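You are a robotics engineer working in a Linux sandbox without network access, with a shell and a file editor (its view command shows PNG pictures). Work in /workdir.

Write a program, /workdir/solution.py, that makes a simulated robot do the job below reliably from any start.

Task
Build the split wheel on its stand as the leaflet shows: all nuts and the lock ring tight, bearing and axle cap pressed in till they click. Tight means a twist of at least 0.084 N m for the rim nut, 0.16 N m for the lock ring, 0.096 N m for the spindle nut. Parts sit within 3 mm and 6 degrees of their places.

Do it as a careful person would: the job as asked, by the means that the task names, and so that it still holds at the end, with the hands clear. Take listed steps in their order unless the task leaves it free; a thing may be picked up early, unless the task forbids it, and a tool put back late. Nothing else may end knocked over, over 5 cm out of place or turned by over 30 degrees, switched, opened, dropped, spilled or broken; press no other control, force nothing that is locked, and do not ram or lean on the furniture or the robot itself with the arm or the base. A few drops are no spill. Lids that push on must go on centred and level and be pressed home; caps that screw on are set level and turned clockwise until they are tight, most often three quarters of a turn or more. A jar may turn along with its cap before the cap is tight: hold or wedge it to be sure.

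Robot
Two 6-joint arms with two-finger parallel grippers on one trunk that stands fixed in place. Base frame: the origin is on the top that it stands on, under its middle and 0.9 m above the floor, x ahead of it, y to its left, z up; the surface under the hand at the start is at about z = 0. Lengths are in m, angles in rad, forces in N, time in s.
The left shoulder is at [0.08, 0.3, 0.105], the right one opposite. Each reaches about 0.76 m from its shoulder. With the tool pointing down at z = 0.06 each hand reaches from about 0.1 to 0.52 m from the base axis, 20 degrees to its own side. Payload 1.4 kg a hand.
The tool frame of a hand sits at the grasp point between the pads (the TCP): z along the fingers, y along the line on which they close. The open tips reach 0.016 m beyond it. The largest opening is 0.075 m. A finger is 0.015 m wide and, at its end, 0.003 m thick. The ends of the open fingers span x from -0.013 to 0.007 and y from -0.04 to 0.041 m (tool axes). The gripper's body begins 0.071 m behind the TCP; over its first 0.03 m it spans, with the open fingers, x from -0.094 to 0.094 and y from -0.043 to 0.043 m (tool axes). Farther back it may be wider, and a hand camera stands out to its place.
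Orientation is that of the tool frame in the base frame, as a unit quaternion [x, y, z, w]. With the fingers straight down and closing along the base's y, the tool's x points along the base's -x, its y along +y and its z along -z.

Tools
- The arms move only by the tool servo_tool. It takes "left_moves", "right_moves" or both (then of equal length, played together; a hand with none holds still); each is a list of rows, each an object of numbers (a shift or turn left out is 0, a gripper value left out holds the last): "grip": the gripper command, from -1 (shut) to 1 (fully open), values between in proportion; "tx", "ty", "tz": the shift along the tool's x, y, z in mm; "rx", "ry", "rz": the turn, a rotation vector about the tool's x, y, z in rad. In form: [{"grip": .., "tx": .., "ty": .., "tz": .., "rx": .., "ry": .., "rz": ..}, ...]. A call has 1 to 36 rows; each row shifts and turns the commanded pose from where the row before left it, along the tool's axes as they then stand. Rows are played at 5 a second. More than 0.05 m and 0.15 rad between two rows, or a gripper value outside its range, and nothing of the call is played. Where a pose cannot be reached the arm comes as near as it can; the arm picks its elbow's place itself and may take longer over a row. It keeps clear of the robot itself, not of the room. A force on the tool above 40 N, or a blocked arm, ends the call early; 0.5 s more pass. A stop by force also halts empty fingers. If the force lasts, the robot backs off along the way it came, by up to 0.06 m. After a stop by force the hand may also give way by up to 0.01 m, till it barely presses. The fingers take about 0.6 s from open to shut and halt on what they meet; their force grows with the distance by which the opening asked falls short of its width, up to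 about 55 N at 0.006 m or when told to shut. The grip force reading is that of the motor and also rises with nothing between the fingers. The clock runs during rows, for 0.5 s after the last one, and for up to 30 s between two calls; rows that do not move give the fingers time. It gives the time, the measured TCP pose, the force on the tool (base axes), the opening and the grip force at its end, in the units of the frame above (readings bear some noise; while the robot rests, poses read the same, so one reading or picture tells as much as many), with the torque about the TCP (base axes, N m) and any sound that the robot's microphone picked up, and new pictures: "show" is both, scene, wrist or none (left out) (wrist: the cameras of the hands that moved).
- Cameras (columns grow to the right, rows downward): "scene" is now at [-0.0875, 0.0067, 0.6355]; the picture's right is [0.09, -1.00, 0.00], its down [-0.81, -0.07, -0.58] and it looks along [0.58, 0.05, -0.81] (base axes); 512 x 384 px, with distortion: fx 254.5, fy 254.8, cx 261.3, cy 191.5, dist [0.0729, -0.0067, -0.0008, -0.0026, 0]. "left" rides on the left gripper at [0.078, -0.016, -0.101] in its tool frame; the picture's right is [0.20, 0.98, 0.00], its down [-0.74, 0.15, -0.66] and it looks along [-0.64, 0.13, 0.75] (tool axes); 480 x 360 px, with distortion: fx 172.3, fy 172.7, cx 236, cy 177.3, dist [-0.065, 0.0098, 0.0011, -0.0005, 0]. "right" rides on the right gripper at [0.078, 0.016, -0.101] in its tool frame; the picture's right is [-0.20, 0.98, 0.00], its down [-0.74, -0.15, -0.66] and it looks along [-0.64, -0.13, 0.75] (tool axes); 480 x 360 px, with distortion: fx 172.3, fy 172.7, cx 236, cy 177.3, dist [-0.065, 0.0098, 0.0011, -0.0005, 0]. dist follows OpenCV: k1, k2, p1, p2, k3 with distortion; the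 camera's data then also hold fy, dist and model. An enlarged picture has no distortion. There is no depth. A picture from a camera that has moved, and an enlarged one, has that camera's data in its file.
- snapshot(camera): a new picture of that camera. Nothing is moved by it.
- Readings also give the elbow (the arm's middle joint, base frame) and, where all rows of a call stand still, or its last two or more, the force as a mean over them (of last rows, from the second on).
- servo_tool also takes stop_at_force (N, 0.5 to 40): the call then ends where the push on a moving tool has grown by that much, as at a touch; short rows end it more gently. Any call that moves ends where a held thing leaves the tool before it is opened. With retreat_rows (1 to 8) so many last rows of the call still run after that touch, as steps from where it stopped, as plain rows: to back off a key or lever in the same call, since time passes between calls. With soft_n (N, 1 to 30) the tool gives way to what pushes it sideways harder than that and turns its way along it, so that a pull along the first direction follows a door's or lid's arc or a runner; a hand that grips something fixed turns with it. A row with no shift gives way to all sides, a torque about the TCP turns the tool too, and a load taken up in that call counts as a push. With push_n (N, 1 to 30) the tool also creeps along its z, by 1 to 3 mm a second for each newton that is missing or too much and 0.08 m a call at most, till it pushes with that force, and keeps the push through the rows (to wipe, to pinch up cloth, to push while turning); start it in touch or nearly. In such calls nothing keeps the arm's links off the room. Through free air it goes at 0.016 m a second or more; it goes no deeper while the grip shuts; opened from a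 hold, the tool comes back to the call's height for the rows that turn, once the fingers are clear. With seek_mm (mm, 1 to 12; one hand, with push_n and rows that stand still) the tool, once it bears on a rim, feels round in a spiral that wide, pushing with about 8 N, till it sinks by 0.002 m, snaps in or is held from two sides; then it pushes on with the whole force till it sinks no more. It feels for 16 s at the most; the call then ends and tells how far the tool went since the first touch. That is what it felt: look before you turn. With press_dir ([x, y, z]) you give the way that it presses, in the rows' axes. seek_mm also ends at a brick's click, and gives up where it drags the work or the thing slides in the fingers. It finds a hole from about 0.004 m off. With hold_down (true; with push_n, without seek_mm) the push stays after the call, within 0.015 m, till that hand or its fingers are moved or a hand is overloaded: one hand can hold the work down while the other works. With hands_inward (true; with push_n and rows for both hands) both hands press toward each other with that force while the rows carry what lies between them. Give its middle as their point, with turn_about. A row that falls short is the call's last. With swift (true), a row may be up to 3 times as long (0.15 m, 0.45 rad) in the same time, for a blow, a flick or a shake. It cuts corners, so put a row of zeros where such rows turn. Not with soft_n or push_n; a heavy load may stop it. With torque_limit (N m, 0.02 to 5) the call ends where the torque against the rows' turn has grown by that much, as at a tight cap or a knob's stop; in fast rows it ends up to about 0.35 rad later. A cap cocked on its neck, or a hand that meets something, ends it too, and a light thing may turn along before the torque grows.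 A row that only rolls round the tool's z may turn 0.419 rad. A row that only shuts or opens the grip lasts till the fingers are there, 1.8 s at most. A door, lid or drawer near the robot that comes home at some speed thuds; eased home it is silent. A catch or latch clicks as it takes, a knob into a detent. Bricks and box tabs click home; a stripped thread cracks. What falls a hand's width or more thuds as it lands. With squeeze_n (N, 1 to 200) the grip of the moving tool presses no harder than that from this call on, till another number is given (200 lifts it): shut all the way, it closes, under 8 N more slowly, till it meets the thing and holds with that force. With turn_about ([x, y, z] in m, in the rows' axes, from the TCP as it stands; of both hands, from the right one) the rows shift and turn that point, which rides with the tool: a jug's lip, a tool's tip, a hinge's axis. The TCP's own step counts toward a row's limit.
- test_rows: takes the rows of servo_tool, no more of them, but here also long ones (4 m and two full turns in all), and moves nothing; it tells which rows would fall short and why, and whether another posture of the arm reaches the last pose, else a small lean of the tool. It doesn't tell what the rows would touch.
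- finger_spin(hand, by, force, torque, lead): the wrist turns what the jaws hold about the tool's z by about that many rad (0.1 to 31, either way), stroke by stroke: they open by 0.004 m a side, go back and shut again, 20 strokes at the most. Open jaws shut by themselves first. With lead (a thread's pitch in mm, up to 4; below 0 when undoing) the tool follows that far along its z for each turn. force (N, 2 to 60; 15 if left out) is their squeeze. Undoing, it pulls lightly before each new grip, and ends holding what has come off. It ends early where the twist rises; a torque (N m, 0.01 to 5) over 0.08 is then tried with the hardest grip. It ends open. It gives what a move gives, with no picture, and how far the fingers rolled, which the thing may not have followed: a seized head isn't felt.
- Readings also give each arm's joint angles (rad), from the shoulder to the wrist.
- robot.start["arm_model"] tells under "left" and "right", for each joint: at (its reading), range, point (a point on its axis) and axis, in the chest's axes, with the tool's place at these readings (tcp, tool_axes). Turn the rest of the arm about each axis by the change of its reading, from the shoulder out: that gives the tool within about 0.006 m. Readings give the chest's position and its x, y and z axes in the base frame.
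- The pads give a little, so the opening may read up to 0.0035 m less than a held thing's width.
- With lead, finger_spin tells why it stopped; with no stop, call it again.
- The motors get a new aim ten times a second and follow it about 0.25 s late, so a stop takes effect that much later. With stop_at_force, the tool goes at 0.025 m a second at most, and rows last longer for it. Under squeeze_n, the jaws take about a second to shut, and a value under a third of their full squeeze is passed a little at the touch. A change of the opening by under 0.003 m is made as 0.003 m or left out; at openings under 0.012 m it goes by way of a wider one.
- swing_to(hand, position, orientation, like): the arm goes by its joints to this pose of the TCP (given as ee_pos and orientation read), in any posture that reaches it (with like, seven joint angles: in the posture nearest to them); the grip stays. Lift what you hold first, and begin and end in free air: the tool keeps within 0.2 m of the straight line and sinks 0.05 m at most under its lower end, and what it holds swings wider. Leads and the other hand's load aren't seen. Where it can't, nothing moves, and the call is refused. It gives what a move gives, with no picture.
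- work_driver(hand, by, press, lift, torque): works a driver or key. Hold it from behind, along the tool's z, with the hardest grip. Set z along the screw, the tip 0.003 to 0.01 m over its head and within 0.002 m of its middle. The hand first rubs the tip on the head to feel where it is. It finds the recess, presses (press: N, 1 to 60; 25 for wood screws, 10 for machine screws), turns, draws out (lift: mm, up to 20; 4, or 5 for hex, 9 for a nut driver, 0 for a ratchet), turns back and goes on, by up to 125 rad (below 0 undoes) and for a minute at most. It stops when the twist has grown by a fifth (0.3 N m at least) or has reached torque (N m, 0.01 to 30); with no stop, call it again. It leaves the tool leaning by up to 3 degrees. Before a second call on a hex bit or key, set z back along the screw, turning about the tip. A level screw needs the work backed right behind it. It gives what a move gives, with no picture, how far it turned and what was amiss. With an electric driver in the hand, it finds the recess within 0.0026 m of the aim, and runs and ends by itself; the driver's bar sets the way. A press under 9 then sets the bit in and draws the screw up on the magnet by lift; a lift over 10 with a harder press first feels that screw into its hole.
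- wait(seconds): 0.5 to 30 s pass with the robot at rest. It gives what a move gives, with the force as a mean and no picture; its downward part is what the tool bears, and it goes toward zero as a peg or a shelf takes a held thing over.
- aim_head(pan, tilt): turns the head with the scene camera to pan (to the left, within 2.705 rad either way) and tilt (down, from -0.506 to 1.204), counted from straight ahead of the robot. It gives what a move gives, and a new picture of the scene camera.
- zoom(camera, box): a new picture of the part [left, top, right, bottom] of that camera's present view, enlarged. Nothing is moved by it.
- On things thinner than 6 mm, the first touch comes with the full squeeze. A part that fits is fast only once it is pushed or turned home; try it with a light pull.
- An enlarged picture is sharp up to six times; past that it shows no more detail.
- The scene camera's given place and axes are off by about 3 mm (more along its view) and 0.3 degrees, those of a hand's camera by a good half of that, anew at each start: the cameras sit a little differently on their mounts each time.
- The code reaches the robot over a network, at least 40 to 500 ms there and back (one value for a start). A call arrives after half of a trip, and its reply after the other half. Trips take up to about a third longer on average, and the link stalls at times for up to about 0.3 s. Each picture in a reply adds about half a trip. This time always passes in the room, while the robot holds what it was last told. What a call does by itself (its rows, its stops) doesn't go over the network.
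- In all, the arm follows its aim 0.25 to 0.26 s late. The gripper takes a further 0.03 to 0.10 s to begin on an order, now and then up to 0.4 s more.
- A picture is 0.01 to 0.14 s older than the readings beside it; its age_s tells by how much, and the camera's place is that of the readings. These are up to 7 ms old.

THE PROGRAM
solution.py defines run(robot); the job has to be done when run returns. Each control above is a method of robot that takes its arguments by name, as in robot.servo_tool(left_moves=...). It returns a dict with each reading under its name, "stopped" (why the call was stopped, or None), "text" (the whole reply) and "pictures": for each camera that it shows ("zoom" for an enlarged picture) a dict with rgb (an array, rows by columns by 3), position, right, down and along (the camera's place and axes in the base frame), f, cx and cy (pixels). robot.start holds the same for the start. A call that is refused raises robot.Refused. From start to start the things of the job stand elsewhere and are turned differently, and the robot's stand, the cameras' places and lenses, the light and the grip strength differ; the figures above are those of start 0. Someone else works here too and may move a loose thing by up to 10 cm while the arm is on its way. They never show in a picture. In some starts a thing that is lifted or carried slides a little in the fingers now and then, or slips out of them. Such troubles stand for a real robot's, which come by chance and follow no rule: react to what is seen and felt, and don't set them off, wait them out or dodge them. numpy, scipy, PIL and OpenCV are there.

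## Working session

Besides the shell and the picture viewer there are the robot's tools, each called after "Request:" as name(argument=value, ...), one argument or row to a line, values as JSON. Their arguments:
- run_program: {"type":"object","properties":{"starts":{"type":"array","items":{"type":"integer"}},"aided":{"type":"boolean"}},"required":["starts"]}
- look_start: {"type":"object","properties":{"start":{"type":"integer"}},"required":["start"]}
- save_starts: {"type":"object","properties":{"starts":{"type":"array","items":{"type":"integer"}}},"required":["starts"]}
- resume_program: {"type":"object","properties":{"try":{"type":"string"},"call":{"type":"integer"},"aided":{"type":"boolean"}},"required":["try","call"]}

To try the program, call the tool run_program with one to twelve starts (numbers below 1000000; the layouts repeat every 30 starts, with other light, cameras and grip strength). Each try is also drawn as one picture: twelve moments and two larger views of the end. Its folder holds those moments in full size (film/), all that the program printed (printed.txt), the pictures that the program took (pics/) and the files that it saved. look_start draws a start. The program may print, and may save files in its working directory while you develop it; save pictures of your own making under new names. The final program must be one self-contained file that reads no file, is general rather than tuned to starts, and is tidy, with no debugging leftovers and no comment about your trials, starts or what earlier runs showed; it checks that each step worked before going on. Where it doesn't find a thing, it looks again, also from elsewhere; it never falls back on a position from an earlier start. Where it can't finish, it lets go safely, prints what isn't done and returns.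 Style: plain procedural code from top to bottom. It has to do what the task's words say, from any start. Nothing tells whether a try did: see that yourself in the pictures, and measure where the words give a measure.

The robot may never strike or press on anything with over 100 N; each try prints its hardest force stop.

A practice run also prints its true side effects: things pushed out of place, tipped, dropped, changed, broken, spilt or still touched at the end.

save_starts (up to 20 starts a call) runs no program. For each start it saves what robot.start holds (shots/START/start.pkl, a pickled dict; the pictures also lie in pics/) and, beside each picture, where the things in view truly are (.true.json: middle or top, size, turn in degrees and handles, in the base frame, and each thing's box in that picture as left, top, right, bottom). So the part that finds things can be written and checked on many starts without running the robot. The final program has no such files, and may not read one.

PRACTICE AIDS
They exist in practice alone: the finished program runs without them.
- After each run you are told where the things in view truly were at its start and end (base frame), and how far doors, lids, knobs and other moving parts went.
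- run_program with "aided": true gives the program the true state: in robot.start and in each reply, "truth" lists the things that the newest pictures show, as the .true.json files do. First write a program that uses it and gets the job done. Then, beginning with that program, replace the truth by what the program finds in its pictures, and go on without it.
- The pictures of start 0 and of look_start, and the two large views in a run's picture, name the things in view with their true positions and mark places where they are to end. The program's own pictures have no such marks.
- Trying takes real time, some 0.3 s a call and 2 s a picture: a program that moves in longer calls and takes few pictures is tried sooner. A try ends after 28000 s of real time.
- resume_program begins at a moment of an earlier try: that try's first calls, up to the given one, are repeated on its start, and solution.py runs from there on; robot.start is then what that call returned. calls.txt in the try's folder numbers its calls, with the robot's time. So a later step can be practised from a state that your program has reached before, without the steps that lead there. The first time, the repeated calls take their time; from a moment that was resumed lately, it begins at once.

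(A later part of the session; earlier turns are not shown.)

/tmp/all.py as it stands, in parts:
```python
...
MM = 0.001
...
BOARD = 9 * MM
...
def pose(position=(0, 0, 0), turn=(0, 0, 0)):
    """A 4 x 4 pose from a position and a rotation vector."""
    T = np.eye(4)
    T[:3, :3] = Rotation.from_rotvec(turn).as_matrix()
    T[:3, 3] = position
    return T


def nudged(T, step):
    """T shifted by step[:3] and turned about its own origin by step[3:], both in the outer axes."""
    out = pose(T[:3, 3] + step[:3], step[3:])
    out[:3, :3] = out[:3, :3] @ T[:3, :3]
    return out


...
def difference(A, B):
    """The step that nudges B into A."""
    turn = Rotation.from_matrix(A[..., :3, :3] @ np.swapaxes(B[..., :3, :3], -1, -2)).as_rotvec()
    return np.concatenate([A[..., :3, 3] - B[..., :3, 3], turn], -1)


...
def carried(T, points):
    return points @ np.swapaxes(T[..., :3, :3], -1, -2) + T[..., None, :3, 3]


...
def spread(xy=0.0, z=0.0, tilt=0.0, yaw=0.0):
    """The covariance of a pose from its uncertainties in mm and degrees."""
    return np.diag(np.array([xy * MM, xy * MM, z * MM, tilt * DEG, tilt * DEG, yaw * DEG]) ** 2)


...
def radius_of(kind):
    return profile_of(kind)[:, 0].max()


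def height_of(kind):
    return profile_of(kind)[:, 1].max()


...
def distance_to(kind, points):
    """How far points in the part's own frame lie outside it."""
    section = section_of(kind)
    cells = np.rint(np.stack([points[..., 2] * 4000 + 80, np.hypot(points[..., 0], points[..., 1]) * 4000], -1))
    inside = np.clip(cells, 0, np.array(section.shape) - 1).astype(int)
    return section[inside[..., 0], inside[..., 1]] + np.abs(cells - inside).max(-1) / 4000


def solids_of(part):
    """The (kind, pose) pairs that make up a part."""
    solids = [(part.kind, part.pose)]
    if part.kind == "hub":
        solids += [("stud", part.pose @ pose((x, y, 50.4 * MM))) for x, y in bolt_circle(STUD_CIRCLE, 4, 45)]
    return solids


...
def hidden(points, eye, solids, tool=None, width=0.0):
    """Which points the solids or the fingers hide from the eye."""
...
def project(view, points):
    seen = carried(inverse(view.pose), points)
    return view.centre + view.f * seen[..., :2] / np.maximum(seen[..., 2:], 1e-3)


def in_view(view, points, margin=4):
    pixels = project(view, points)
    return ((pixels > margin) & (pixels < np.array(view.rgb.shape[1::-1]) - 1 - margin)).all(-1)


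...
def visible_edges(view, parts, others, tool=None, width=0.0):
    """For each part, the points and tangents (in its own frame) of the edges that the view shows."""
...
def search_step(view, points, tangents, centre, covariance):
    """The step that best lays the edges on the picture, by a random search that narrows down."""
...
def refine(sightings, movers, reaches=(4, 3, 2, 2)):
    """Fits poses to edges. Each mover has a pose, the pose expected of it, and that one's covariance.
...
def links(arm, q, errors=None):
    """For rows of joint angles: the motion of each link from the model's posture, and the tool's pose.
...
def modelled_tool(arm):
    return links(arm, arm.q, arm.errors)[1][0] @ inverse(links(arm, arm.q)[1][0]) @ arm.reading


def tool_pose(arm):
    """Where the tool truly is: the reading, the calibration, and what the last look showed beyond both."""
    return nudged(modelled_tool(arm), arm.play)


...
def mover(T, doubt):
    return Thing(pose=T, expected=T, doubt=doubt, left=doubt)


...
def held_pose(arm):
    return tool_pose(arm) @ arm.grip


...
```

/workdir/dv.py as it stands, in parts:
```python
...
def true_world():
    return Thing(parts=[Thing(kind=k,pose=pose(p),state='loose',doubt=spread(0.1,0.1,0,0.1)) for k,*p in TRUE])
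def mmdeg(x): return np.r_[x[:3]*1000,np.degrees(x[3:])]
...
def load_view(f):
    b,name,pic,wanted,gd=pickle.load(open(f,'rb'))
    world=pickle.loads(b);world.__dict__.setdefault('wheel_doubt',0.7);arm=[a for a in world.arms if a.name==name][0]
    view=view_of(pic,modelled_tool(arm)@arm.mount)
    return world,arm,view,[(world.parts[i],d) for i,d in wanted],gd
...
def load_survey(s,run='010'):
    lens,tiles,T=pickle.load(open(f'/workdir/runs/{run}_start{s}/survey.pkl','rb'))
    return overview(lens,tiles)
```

```bash
cd /workdir; cp -r src /workdir/src_v1; cat > /tmp/b.py <<'E'
exec(open('/workdir/dv.py').read())
import collections
def inner(kind,n=60):
    rng=np.random.default_rng(0);r,h=radius_of(kind),height_of(kind)
    p=rng.uniform([-r,-r,0],[r,r,h],(6000,3));return p[distance_to(kind,p)<-0.4*MM][:n]
def sample(view,P):
    k=in_view(view,P);uv=project(view,P[k]).astype(int);return view.rgb[uv[:,1],uv[:,0]]
C=collections.defaultdict(list);H=collections.defaultdict(list)
g=np.array([(x,y,BOARD) for x in np.arange(.21,.42,.006) for y in np.arange(-.33,.44,.006)])
for s in range(12):
    view=load_survey(s);w=true_world()
    cam=mover(view.pose,spread(4,5,0.4,0.4))
    def sight():
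        view.pose=cam.pose
        return [Thing(view=view,points=on,tangents=al,match=0,place=lambda p=p:(p.pose,cam.pose),movers=[(cam,-1,np.eye(4))]) for p,(on,al) in zip(w.parts,visible_edges(view,w.parts,[]))]
    S=sight();P=np.vstack([carried(p.pose,x.points) for p,x in zip(w.parts,S)]);A=np.vstack([x.tangents for x in S])
    cam.pose=nudged(cam.pose,-search_step(view,P,A,cam.pose[:3,3],cam.doubt))
    refine(sight(),[cam],(4,3));view.pose=cam.pose
    free=g[~hidden(g,view.pose[:3,3],[x for p in w.parts for x in solids_of(p)])]
    b=np.median(sample(view,free),0);print(s,'board',b,'all',np.median(sample(view,g),0))
    for p in w.parts: C[p.kind].append(sample(view,carried(p.pose,inner(p.kind)))*np.array([95,122,138])/b)
    C['table'].append(sample(view,g*[0.3,1,0]+[0.07,0,0])[::20]*np.array([95,122,138])/b)
    C['board'].append(sample(view,free)[::20]*np.array([95,122,138])/b)
fs=sorted(glob.glob('/workdir/runs/010_start*/v*.pkl'))[::3]
for f in fs:
    world,arm,view,wanted,gd=load_view(f);T=modelled_tool(arm);view.pose=tool_pose(arm)@arm.mount
    parts=[Thing(kind=p.kind,pose=held_pose(arm) if p is arm.held else p.pose) for p in world.parts]
    sol=[x for p in parts for x in solids_of(p)]
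    free=g[in_view(view,g)];free=free[~hidden(free,view.pose[:3,3],sol,T,arm.width)]
    if len(free)<30: continue
    b=np.median(sample(view,free),0)
    for p in parts:
        P=carried(p.pose,inner(p.kind));P=P[in_view(view,P)]
        if len(P)>20:
            P=P[~hidden(P,view.pose[:3,3],[x for o in parts if o is not p for x in solids_of(o)],T,arm.width)]
            if len(P)>20: H[p.kind].append(sample(view,P)*np.array([95,122,138])/b)
def show(k,L):
    a=np.vstack(L);c=(a+6)/(a+6).sum(1,keepdims=True)*100;m=np.array([np.median((x+6)/(x+6).sum(1,keepdims=True),0) for x in L])*100
    print(f'{k:12s}',len(L),'rgb',np.median(a,0).round(),'chroma',np.median(c,0).round(),'iqr',(np.percentile(c,85,0)-np.percentile(c,15,0)).round(),'view sd',m.std(0).round(1),'light',np.percentile(a.mean(1),[10,50,90]).round())
for k in C: show(k,C[k])
print()
for k in H: show(k,H[k])
pickle.dump((dict(C),dict(H)),open('/tmp/colours.pkl','wb'))
w,arm,*_=load_view(fs[20]);print(mmdeg(difference(links(arm,arm.q)[1][0],arm.reading)))
E
python3 /tmp/b.py; grep -h -A1 "left the tool" runs/010_start{0,5}/log.txt | cut -c1-200
```

```text
0 board [100. 124. 138.] all [ 96. 120. 138.]
1 board [111.64 138.   146.  ] all [105.96 130.06 148.91]
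2 board [ 92.37 116.   126.  ] all [ 89.96 111.   127.01]
3 board [107.   127.11 132.  ] all [104.   123.   133.03]
4 board [104.   135.45 150.98] all [101.   130.99 153.  ]
5 board [100.65 122.   123.  ] all [ 98. 118. 125.]
6 board [123.   156.   177.77] all [120.   150.7  179.98]
7 board [117.18 143.   162.  ] all [111.18 136.   164.  ]
8 board [121. 144. 151.] all [117.29 138.57 152.51]
9 board [ 91.6  111.06 117.  ] all [ 88.   107.   118.92]
10 board [112.01 136.   150.  ] all [107.98 130.77 152.12]
11 board [121.   146.86 153.97] all [114.8  138.07 156.  ]
hub          12 rgb [185. 192. 200.] chroma [32. 33. 35.] iqr [1. 0. 1.] view sd [0.3 0.1 0.2] light [ 89. 192. 228.]
tyre         12 rgb [55. 56. 57.] chroma [33. 34. 34.] iqr [2. 1. 3.] view sd [0.7 0.3 0.9] light [15. 56. 76.]
disc spacer  12 rgb [199.  99.  98.] chroma [51. 24. 24.] iqr [34. 18. 17.] view sd [4.3 1.9 2.5] light [ 23. 137. 156.]
lock ring    12 rgb [31. 38. 46.] chroma [28. 33. 39.] iqr [10.  2.  8.] view sd [1.5 0.5 1.7] light [10. 39. 55.]
hub bearing  12 rgb [184. 131. 100.] chroma [34. 33. 33.] iqr [19.  3. 16.] view sd [0.9 0.3 0.7] light [ 39. 140. 214.]
axle spacer  12 rgb [ 8. 88. 43.] chroma [11. 56. 31.] iqr [11.  9.  5.] view sd [1.5 1.  0.4] light [ 19.  45. 124.]
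wide washer  12 rgb [145. 155. 167.] chroma [31. 33. 36.] iqr [1. 0. 0.] view sd [0.1 0.1 0.1] light [140. 156. 179.]
spindle nut  12 rgb [199. 212. 224.] chroma [31. 33. 36.] iqr [5. 1. 4.] view sd [0.5 0.2 0.6] light [ 50. 213. 235.]
spacer tube  12 rgb [69. 48. 14.] chroma [51. 35. 14.] iqr [10.  4. 10.] view sd [1.1 0.5 1.1] light [22. 44. 77.]
axle cap     12 rgb [191. 165.  36.] chroma [48. 42. 10.] iqr [ 7.  5. 12.] view sd [1.5 1.1 2.5] light [ 57. 131. 157.]
outer rim    12 rgb [ 16.  86. 172.] chroma [ 8. 31. 61.] iqr [3. 1. 3.] view sd [0.8 0.3 0.7] light [ 56.  91. 109.]
brake rotor  12 rgb [158. 167. 175.] chroma [32. 33. 35.] iqr [1. 0. 1.] view sd [0.3 0.1 0.3] light [ 85. 167. 191.]
rim washer   48 rgb [134. 141. 146.] chroma [32. 33. 35.] iqr [1. 0. 1.] view sd [0.2 0.1 0.2] light [119. 140. 158.]
rim nut      48 rgb [66. 66. 14.] chroma [44. 43. 12.] iqr [ 7.  8. 12.] view sd [1.3 1.4 2.6] light [ 20.  48. 151.]
table        12 rgb [145. 163. 166.] chroma [31. 34. 35.] iqr [1. 0. 1.] view sd [0.2 0.  0.2] light [131. 158. 173.]
board        12 rgb [ 95. 122. 138.] chroma [27. 34. 39.] iqr [1. 1. 1.] view sd [0.1 0.1 0.1] light [ 72. 118. 139.]

hub          45 rgb [180. 189. 200.] chroma [32. 33. 35.] iqr [2. 1. 2.] view sd [0.7 0.3 0.5] light [ 92. 189. 231.]
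tyre         13 rgb [50. 53. 52.] chroma [33. 34. 34.] iqr [4. 3. 6.] view sd [1.2 0.4 1.6] light [ 7. 52. 82.]
wide washer  19 rgb [80. 85. 87.] chroma [31. 34. 35.] iqr [7. 2. 7.] view sd [1.7 0.8 2.4] light [ 14.  85. 179.]
axle cap     29 rgb [129. 116.  19.] chroma [49. 42.  8.] iqr [14.  7. 20.] view sd [6.3 2.5 8.7] light [ 44.  98. 167.]
outer rim    22 rgb [  8.  55. 110.] chroma [ 8. 31. 61.] iqr [11.  4. 12.] view sd [1.3 0.3 1.1] light [ 26.  58. 121.]
disc spacer  14 rgb [82. 24. 21.] chroma [62. 17. 21.] iqr [39. 18. 24.] view sd [12.6  5.6  7.9] light [ 18.  46. 135.]
hub bearing  37 rgb [94. 76. 57.] chroma [33. 33. 34.] iqr [33.  3. 31.] view sd [4.6 0.8 4. ] light [ 33.  76. 152.]
spindle nut  7 rgb [140. 151. 161.] chroma [31. 34. 36.] iqr [6. 1. 6.] view sd [2.3 0.3 1.9] light [ 48. 150. 200.]
rim nut      121 rgb [62. 67. 12.] chroma [44. 45. 11.] iqr [ 8.  9. 14.] view sd [4.2 3.3 7.2] light [ 28.  47. 132.]
spacer tube  4 rgb [69. 45.  7.] chroma [54. 35.  9.] iqr [14.  3. 15.] view sd [6.3 1.2 6.8] light [34. 42. 92.]
axle spacer  19 rgb [ 2. 68. 34.] chroma [ 8. 61. 30.] iqr [12. 14.  9.] view sd [2.  4.2 3.8] light [17. 35. 78.]
lock ring    11 rgb [ 3. 11. 19.] chroma [24. 33. 42.] iqr [14.  4. 14.] view sd [4.  1.7 5.5] light [ 4. 11. 76.]
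brake rotor  14 rgb [109. 113. 118.] chroma [32. 34. 35.] iqr [3. 1. 2.] view sd [0.9 0.5 0.5] light [ 19. 113. 228.]
rim washer   28 rgb [85. 92. 99.] chroma [32. 33. 35.] iqr [4. 1. 4.] view sd [1.5 0.3 1.2] light [ 33.  92. 179.]
[-0.46 -0.    0.35 -0.06  0.03  0.01]
  27   34.8   > servo_tool l 8  F [0.10 -0.50 -0.20] Tq [0.01 0.02 0.03] w 0.0 gf 42.4 z 74.4 q5,7 [0.93 0.22] stopped in row 8 (left hand): the held thing left the tool; the commanded pose is now the
  27   34.8 move [0.00 0.00 28.0 0.00 0.00 0.00] miss [0.25 1.5 1.8 0.14 0.09 0.17] lag [0.00 0.00 0.00] STOPPED
--
 134  243.4   > servo_tool l 7  F [-1.1 1.8 -0.60] Tq [-0.03 0.02 0.01] w 21.7 gf 0.0 z 49.8 q5,7 [1.3 0.02] stopped in row 6 (left hand): the held thing left the tool; the commanded pose is now the m
 134  243.4 move [0.00 0.00 27.0 0.00 0.00 0.00] miss [-0.73 -0.58 7.2 -0.29 -0.24 0.05] lag [0.00 0.00 0.00] STOPPED
```

```bash
cd /workdir; grep -h -o -E "heard[^|]*" runs/*/log.txt runs/*/printed.txt | sort | uniq -c; grep -E "CURVE|STROKE|regrip" runs/010_start4/log.txt | cut -c1-150 | head -50; grep -E "PUSHED|push_n" runs/010_start3/log.txt | cut -c1-330 | head
```

```text
      6 heard: snap
 118  221.8 STROKE 0 left 3.64 nut [-0.30 -0.37 3.6 -0.09 -0.28 104.6] [([314, 92, 103], 0, 9.0)] hub []
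 121  232.7 regrip True [0.50 0.60 0.11 0.31 0.08 0.20]
 122  235.7 STROKE 1 left 2.84 nut [-0.02 -0.03 2.8 0.44 0.06 -64.3] [([314, 92, 103], 0, -171.0)] hub []
 125  243.2 regrip True [0.94 1.1 -0.87 0.29 0.03 0.08]
 126  246.4 STROKE 2 left 2.31 nut [-0.00 0.01 2.3 0.39 0.08 -64.4] [([314, 92, 102], 0, 11.0)] hub []
 129  256.4 regrip True [0.74 0.63 1.4 0.56 -0.26 -0.02]
 130  259.6 STROKE 3 left 1.88 nut [-0.02 -0.04 1.9 0.27 0.03 -64.9] [([314, 92, 102], 0, -168.0)] hub []
 133  267.0 regrip True [-0.01 0.13 1.3 0.65 0.09 0.36]
 134  269.8 STROKE 4 left 1.36 nut [0.01 0.02 1.4 0.25 0.06 -66.9] [([314, 92, 101], 0, 12.0)] hub []
 137  280.1 regrip True [1.6 0.69 1.3 0.41 -0.13 -0.02]
 139  282.6 regrip True [-0.71 0.16 -1.2 0.06 0.06 -0.09]
 140  285.4 STROKE 5 left 0.77 nut [0.05 0.11 0.77 0.45 0.12 -57.7] [([314, 92, 101], 0, -167.0)] hub []
 141  287.3 CURVE 15 Tz 0.05 lag -0.8 w 45.5
 142  289.2 CURVE 30 Tz 0.07 lag -0.7 w 45.5
 143  291.1 CURVE 45 Tz 0.07 lag -0.5 w 45.5
 144  293.0 CURVE 60 Tz 0.05 lag -0.6 w 45.5
 145  294.8 CURVE 75 Tz 0.07 lag -0.6 w 45.5
 146  296.8 CURVE 90 Tz 0.03 lag -0.7 w 45.5
 147  298.6 CURVE 105 Tz 0.07 lag -0.5 w 45.5
 148  300.5 CURVE 120 Tz 0.02 lag -0.6 w 45.5
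 149  302.4 CURVE 135 Tz 0.04 lag -0.8 w 45.5
 150  304.3 CURVE 150 Tz 0.05 lag -0.6 w 45.5
 151  306.2 CURVE 165 Tz 0.13 lag -1.2 w 45.5
 152  308.1 CURVE 180 Tz 0.32 lag -1.7 w 45.5
 154  312.2 regrip True [0.80 0.16 1.7 0.20 0.18 0.44]
 156  314.8 regrip True [-0.13 -0.14 -1.4 -0.08 0.11 -0.10]
 157  317.6 STROKE 6 left 0.17 nut [0.10 0.17 0.17 0.42 0.08 -69.9] [([314, 92, 100], 0, 15.0)] hub []
 158  319.4 CURVE 15 Tz 1.18 lag -7.2 w 45.8
 160  321.5 regrip True [-2.0 -0.25 -0.68 0.12 0.04 -0.45]
 162  323.8 regrip True [-0.73 0.20 -0.66 -0.25 -0.01 -0.12]
  57   79.2   > servo_tool l 15 {'push_n': 10, 'press_dir': [0.061771510788158776, 0.011581404528981862, 0.9980231217382117]} F [1.1 -1.4 11.0] Tq [0.05 0.07 -0.01] w 17.7 gf 0.6 z 122.1 q5,7 [1.3 -0.10]  
  57   79.2 PUSHED 10 [-0.43 0.12 -0.48 -0.92 -0.98 -0.04] _joint angles: [-0.998, -0.213, 0.0, 1.82, 1.388, 1.571, 0.002] | right_elbow: [0.041, -0.2701, 0.3631] | left joints allow a turn about the tool's z of: [1.92, -2.269] | chest position: [-0.0, -0.0, 0.105] | chest axes: [[1.0, 0.0, 0.0001], [0.0, 1.0, 0.0], [-0.0001, 0.
  70   98.6   > servo_tool l 15 {'push_n': 20, 'press_dir': [0.09895832453239793, 0.01909670412523621, 0.994908320347807]} F [-0.70 -0.10 18.6] Tq [0.06 0.08 0.01] w 17.7 gf 0.1 z 120.5 q5,7 [1.2 -0.10]  
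  70   98.6 PUSHED 20 [-1.0 0.95 -2.6 -2.4 -2.8 -0.02] angles: [-0.998, -0.213, 0.0, 1.82, 1.388, 1.571, 0.002] | right_elbow: [0.041, -0.2701, 0.3631] | left joints allow a turn about the tool's z of: [1.92, -2.269] | chest position: [-0.0, -0.0, 0.105] | chest axes: [[1.0, 0.0, 0.0002], [0.0, 1.0, 0.0001], [-0.0002, -0.0001, 1
  89  127.5   > servo_tool l 15 {'push_n': 30, 'press_dir': [0.129701449510337, 0.006980240605644947, 0.9915285221495169]} F [-0.80 1.2 27.1] Tq [0.01 0.25 0.01] w 17.7 gf 0.4 z 116.6 q5,7 [1.2 -0.10]  heard: snap
  89  127.5 PUSHED 30 [-2.1 2.0 -6.6 -3.7 -3.9 -0.11] 998, -0.215, 0.0, 1.82, 1.388, 1.571, 0.002] | right_elbow: [0.0401, -0.2701, 0.363] | left joints allow a turn about the tool's z of: [1.92, -2.269] | chest position: [-0.0, -0.0, 0.105] | chest axes: [[1.0, 0.0, 0.0003], [0.0, 1.0, 0.0001], [-0.0003, -0.0001, 1.0]] | head p
```

```bash
cd /workdir; sed -n '/STROKE 2 /,/STROKE 4 /p' runs/010_start4/log.txt | cut -c1-200; grep -B2 -A3 "out of reach" runs/010_start1/log.txt | cut -c1-420 | head -12
```

```text
 126  246.4 STROKE 2 left 2.31 nut [-0.00 0.01 2.3 0.39 0.08 -64.4] [([314, 92, 102], 0, 11.0)] hub []
 127  252.2   > servo_tool l 24 {'swift': False} F [-1.3 2.5 -0.20] Tq [-0.17 -0.17 0.06] w 45.8 gf 20.7 z 117.9 q5,7 [1.4 -1.6]  
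 128  256.4   > servo_tool l 15 {'swift': True} F [2.1 -2.2 0.90] Tq [0.01 0.00 -0.01] w 59.7 gf 0.0 z 116.5 q5,7 [1.3 1.4]  
 129  256.4 look m=0.86 n=805 dtool [-0.09 0.11 -0.16 0.02 -0.07 -0.00] wheel 4.9 | lock ring m=0.87 n=481 d [-0.03 -0.04 0.07 0.21 -0.15 13.1] 0.7s
 129  256.4 regrip True [0.74 0.63 1.4 0.56 -0.26 -0.02]
 130  259.6   > servo_tool l 1 {'squeeze_n': 25} F [-1.4 -0.60 0.10] Tq [-0.01 -0.03 -0.01] w 45.8 gf 21.2 z 116.2 q5,7 [1.3 1.4]  
 130  259.6 STROKE 3 left 1.88 nut [-0.02 -0.04 1.9 0.27 0.03 -64.9] [([314, 92, 102], 0, -168.0)] hub []
 131  262.9   > servo_tool l 12 {'swift': True} F [3.0 -2.3 2.2] Tq [0.31 0.33 0.05] w 45.8 gf 21.6 z 115.8 q5,7 [1.4 -1.6]  
 132  267.0   > servo_tool l 15 {'swift': True} F [-0.30 0.00 -0.70] Tq [-0.01 -0.02 0.01] w 59.7 gf 0.1 z 115.8 q5,7 [1.3 1.4]  
 133  267.0 look m=0.82 n=807 dtool [0.39 0.15 0.21 -0.04 0.03 -0.00] wheel 6.9 | lock ring m=0.80 n=482 d [0.01 0.02 -0.02 0.22 -0.11 13.1] 0.4s
 133  267.0 regrip True [-0.01 0.13 1.3 0.65 0.09 0.36]
 134  269.8   > servo_tool l 1 {'squeeze_n': 25} F [-1.1 -0.20 0.30] Tq [-0.02 -0.04 0.04] w 45.8 gf 21.2 z 116.0 q5,7 [1.3 1.4]  
 134  269.8 STROKE 4 left 1.36 nut [0.01 0.02 1.4 0.25 0.06 -66.9] [([314, 92, 101], 0, 12.0)] hub []
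  32   41.5 look m=0.62 n=40 dtool [-0.28 0.36 -0.64 0.01 0.00 -0.09] wheel -0.0 | held m=0.81 n=432 d [0.01 0.30 0.00 0.01 -1.1 0.12] 0.2s
  32   41.5 grip [3.0 0.30 3.0 -0.56 -0.94 -0.39] true [([348, -171, 32], 2, -90.0)] [348.2 -171.7 23.0]
  33   46.0   > servo_tool l 35  F [0.00 0.30 -3.1] Tq [-0.01 0.04 -0.01] w 44.9 gf 55.9 z 217.2 q5,7 [1.2 0.21]  left hand out of reach, approached as far as the arm can: row 14 (row 14: the arm can't take that pose from this posture; short by 0.024 m and 0.035 rad)
  33   46.0 travel left [310.9 95.0 173.6] miss [-35.4 265.8 -29.5 10.1 6.1 0.19] FAILED 0.7s
  33   46.0 Traceback (most recent call last):
  File "solution.py", line 1329, in run
```

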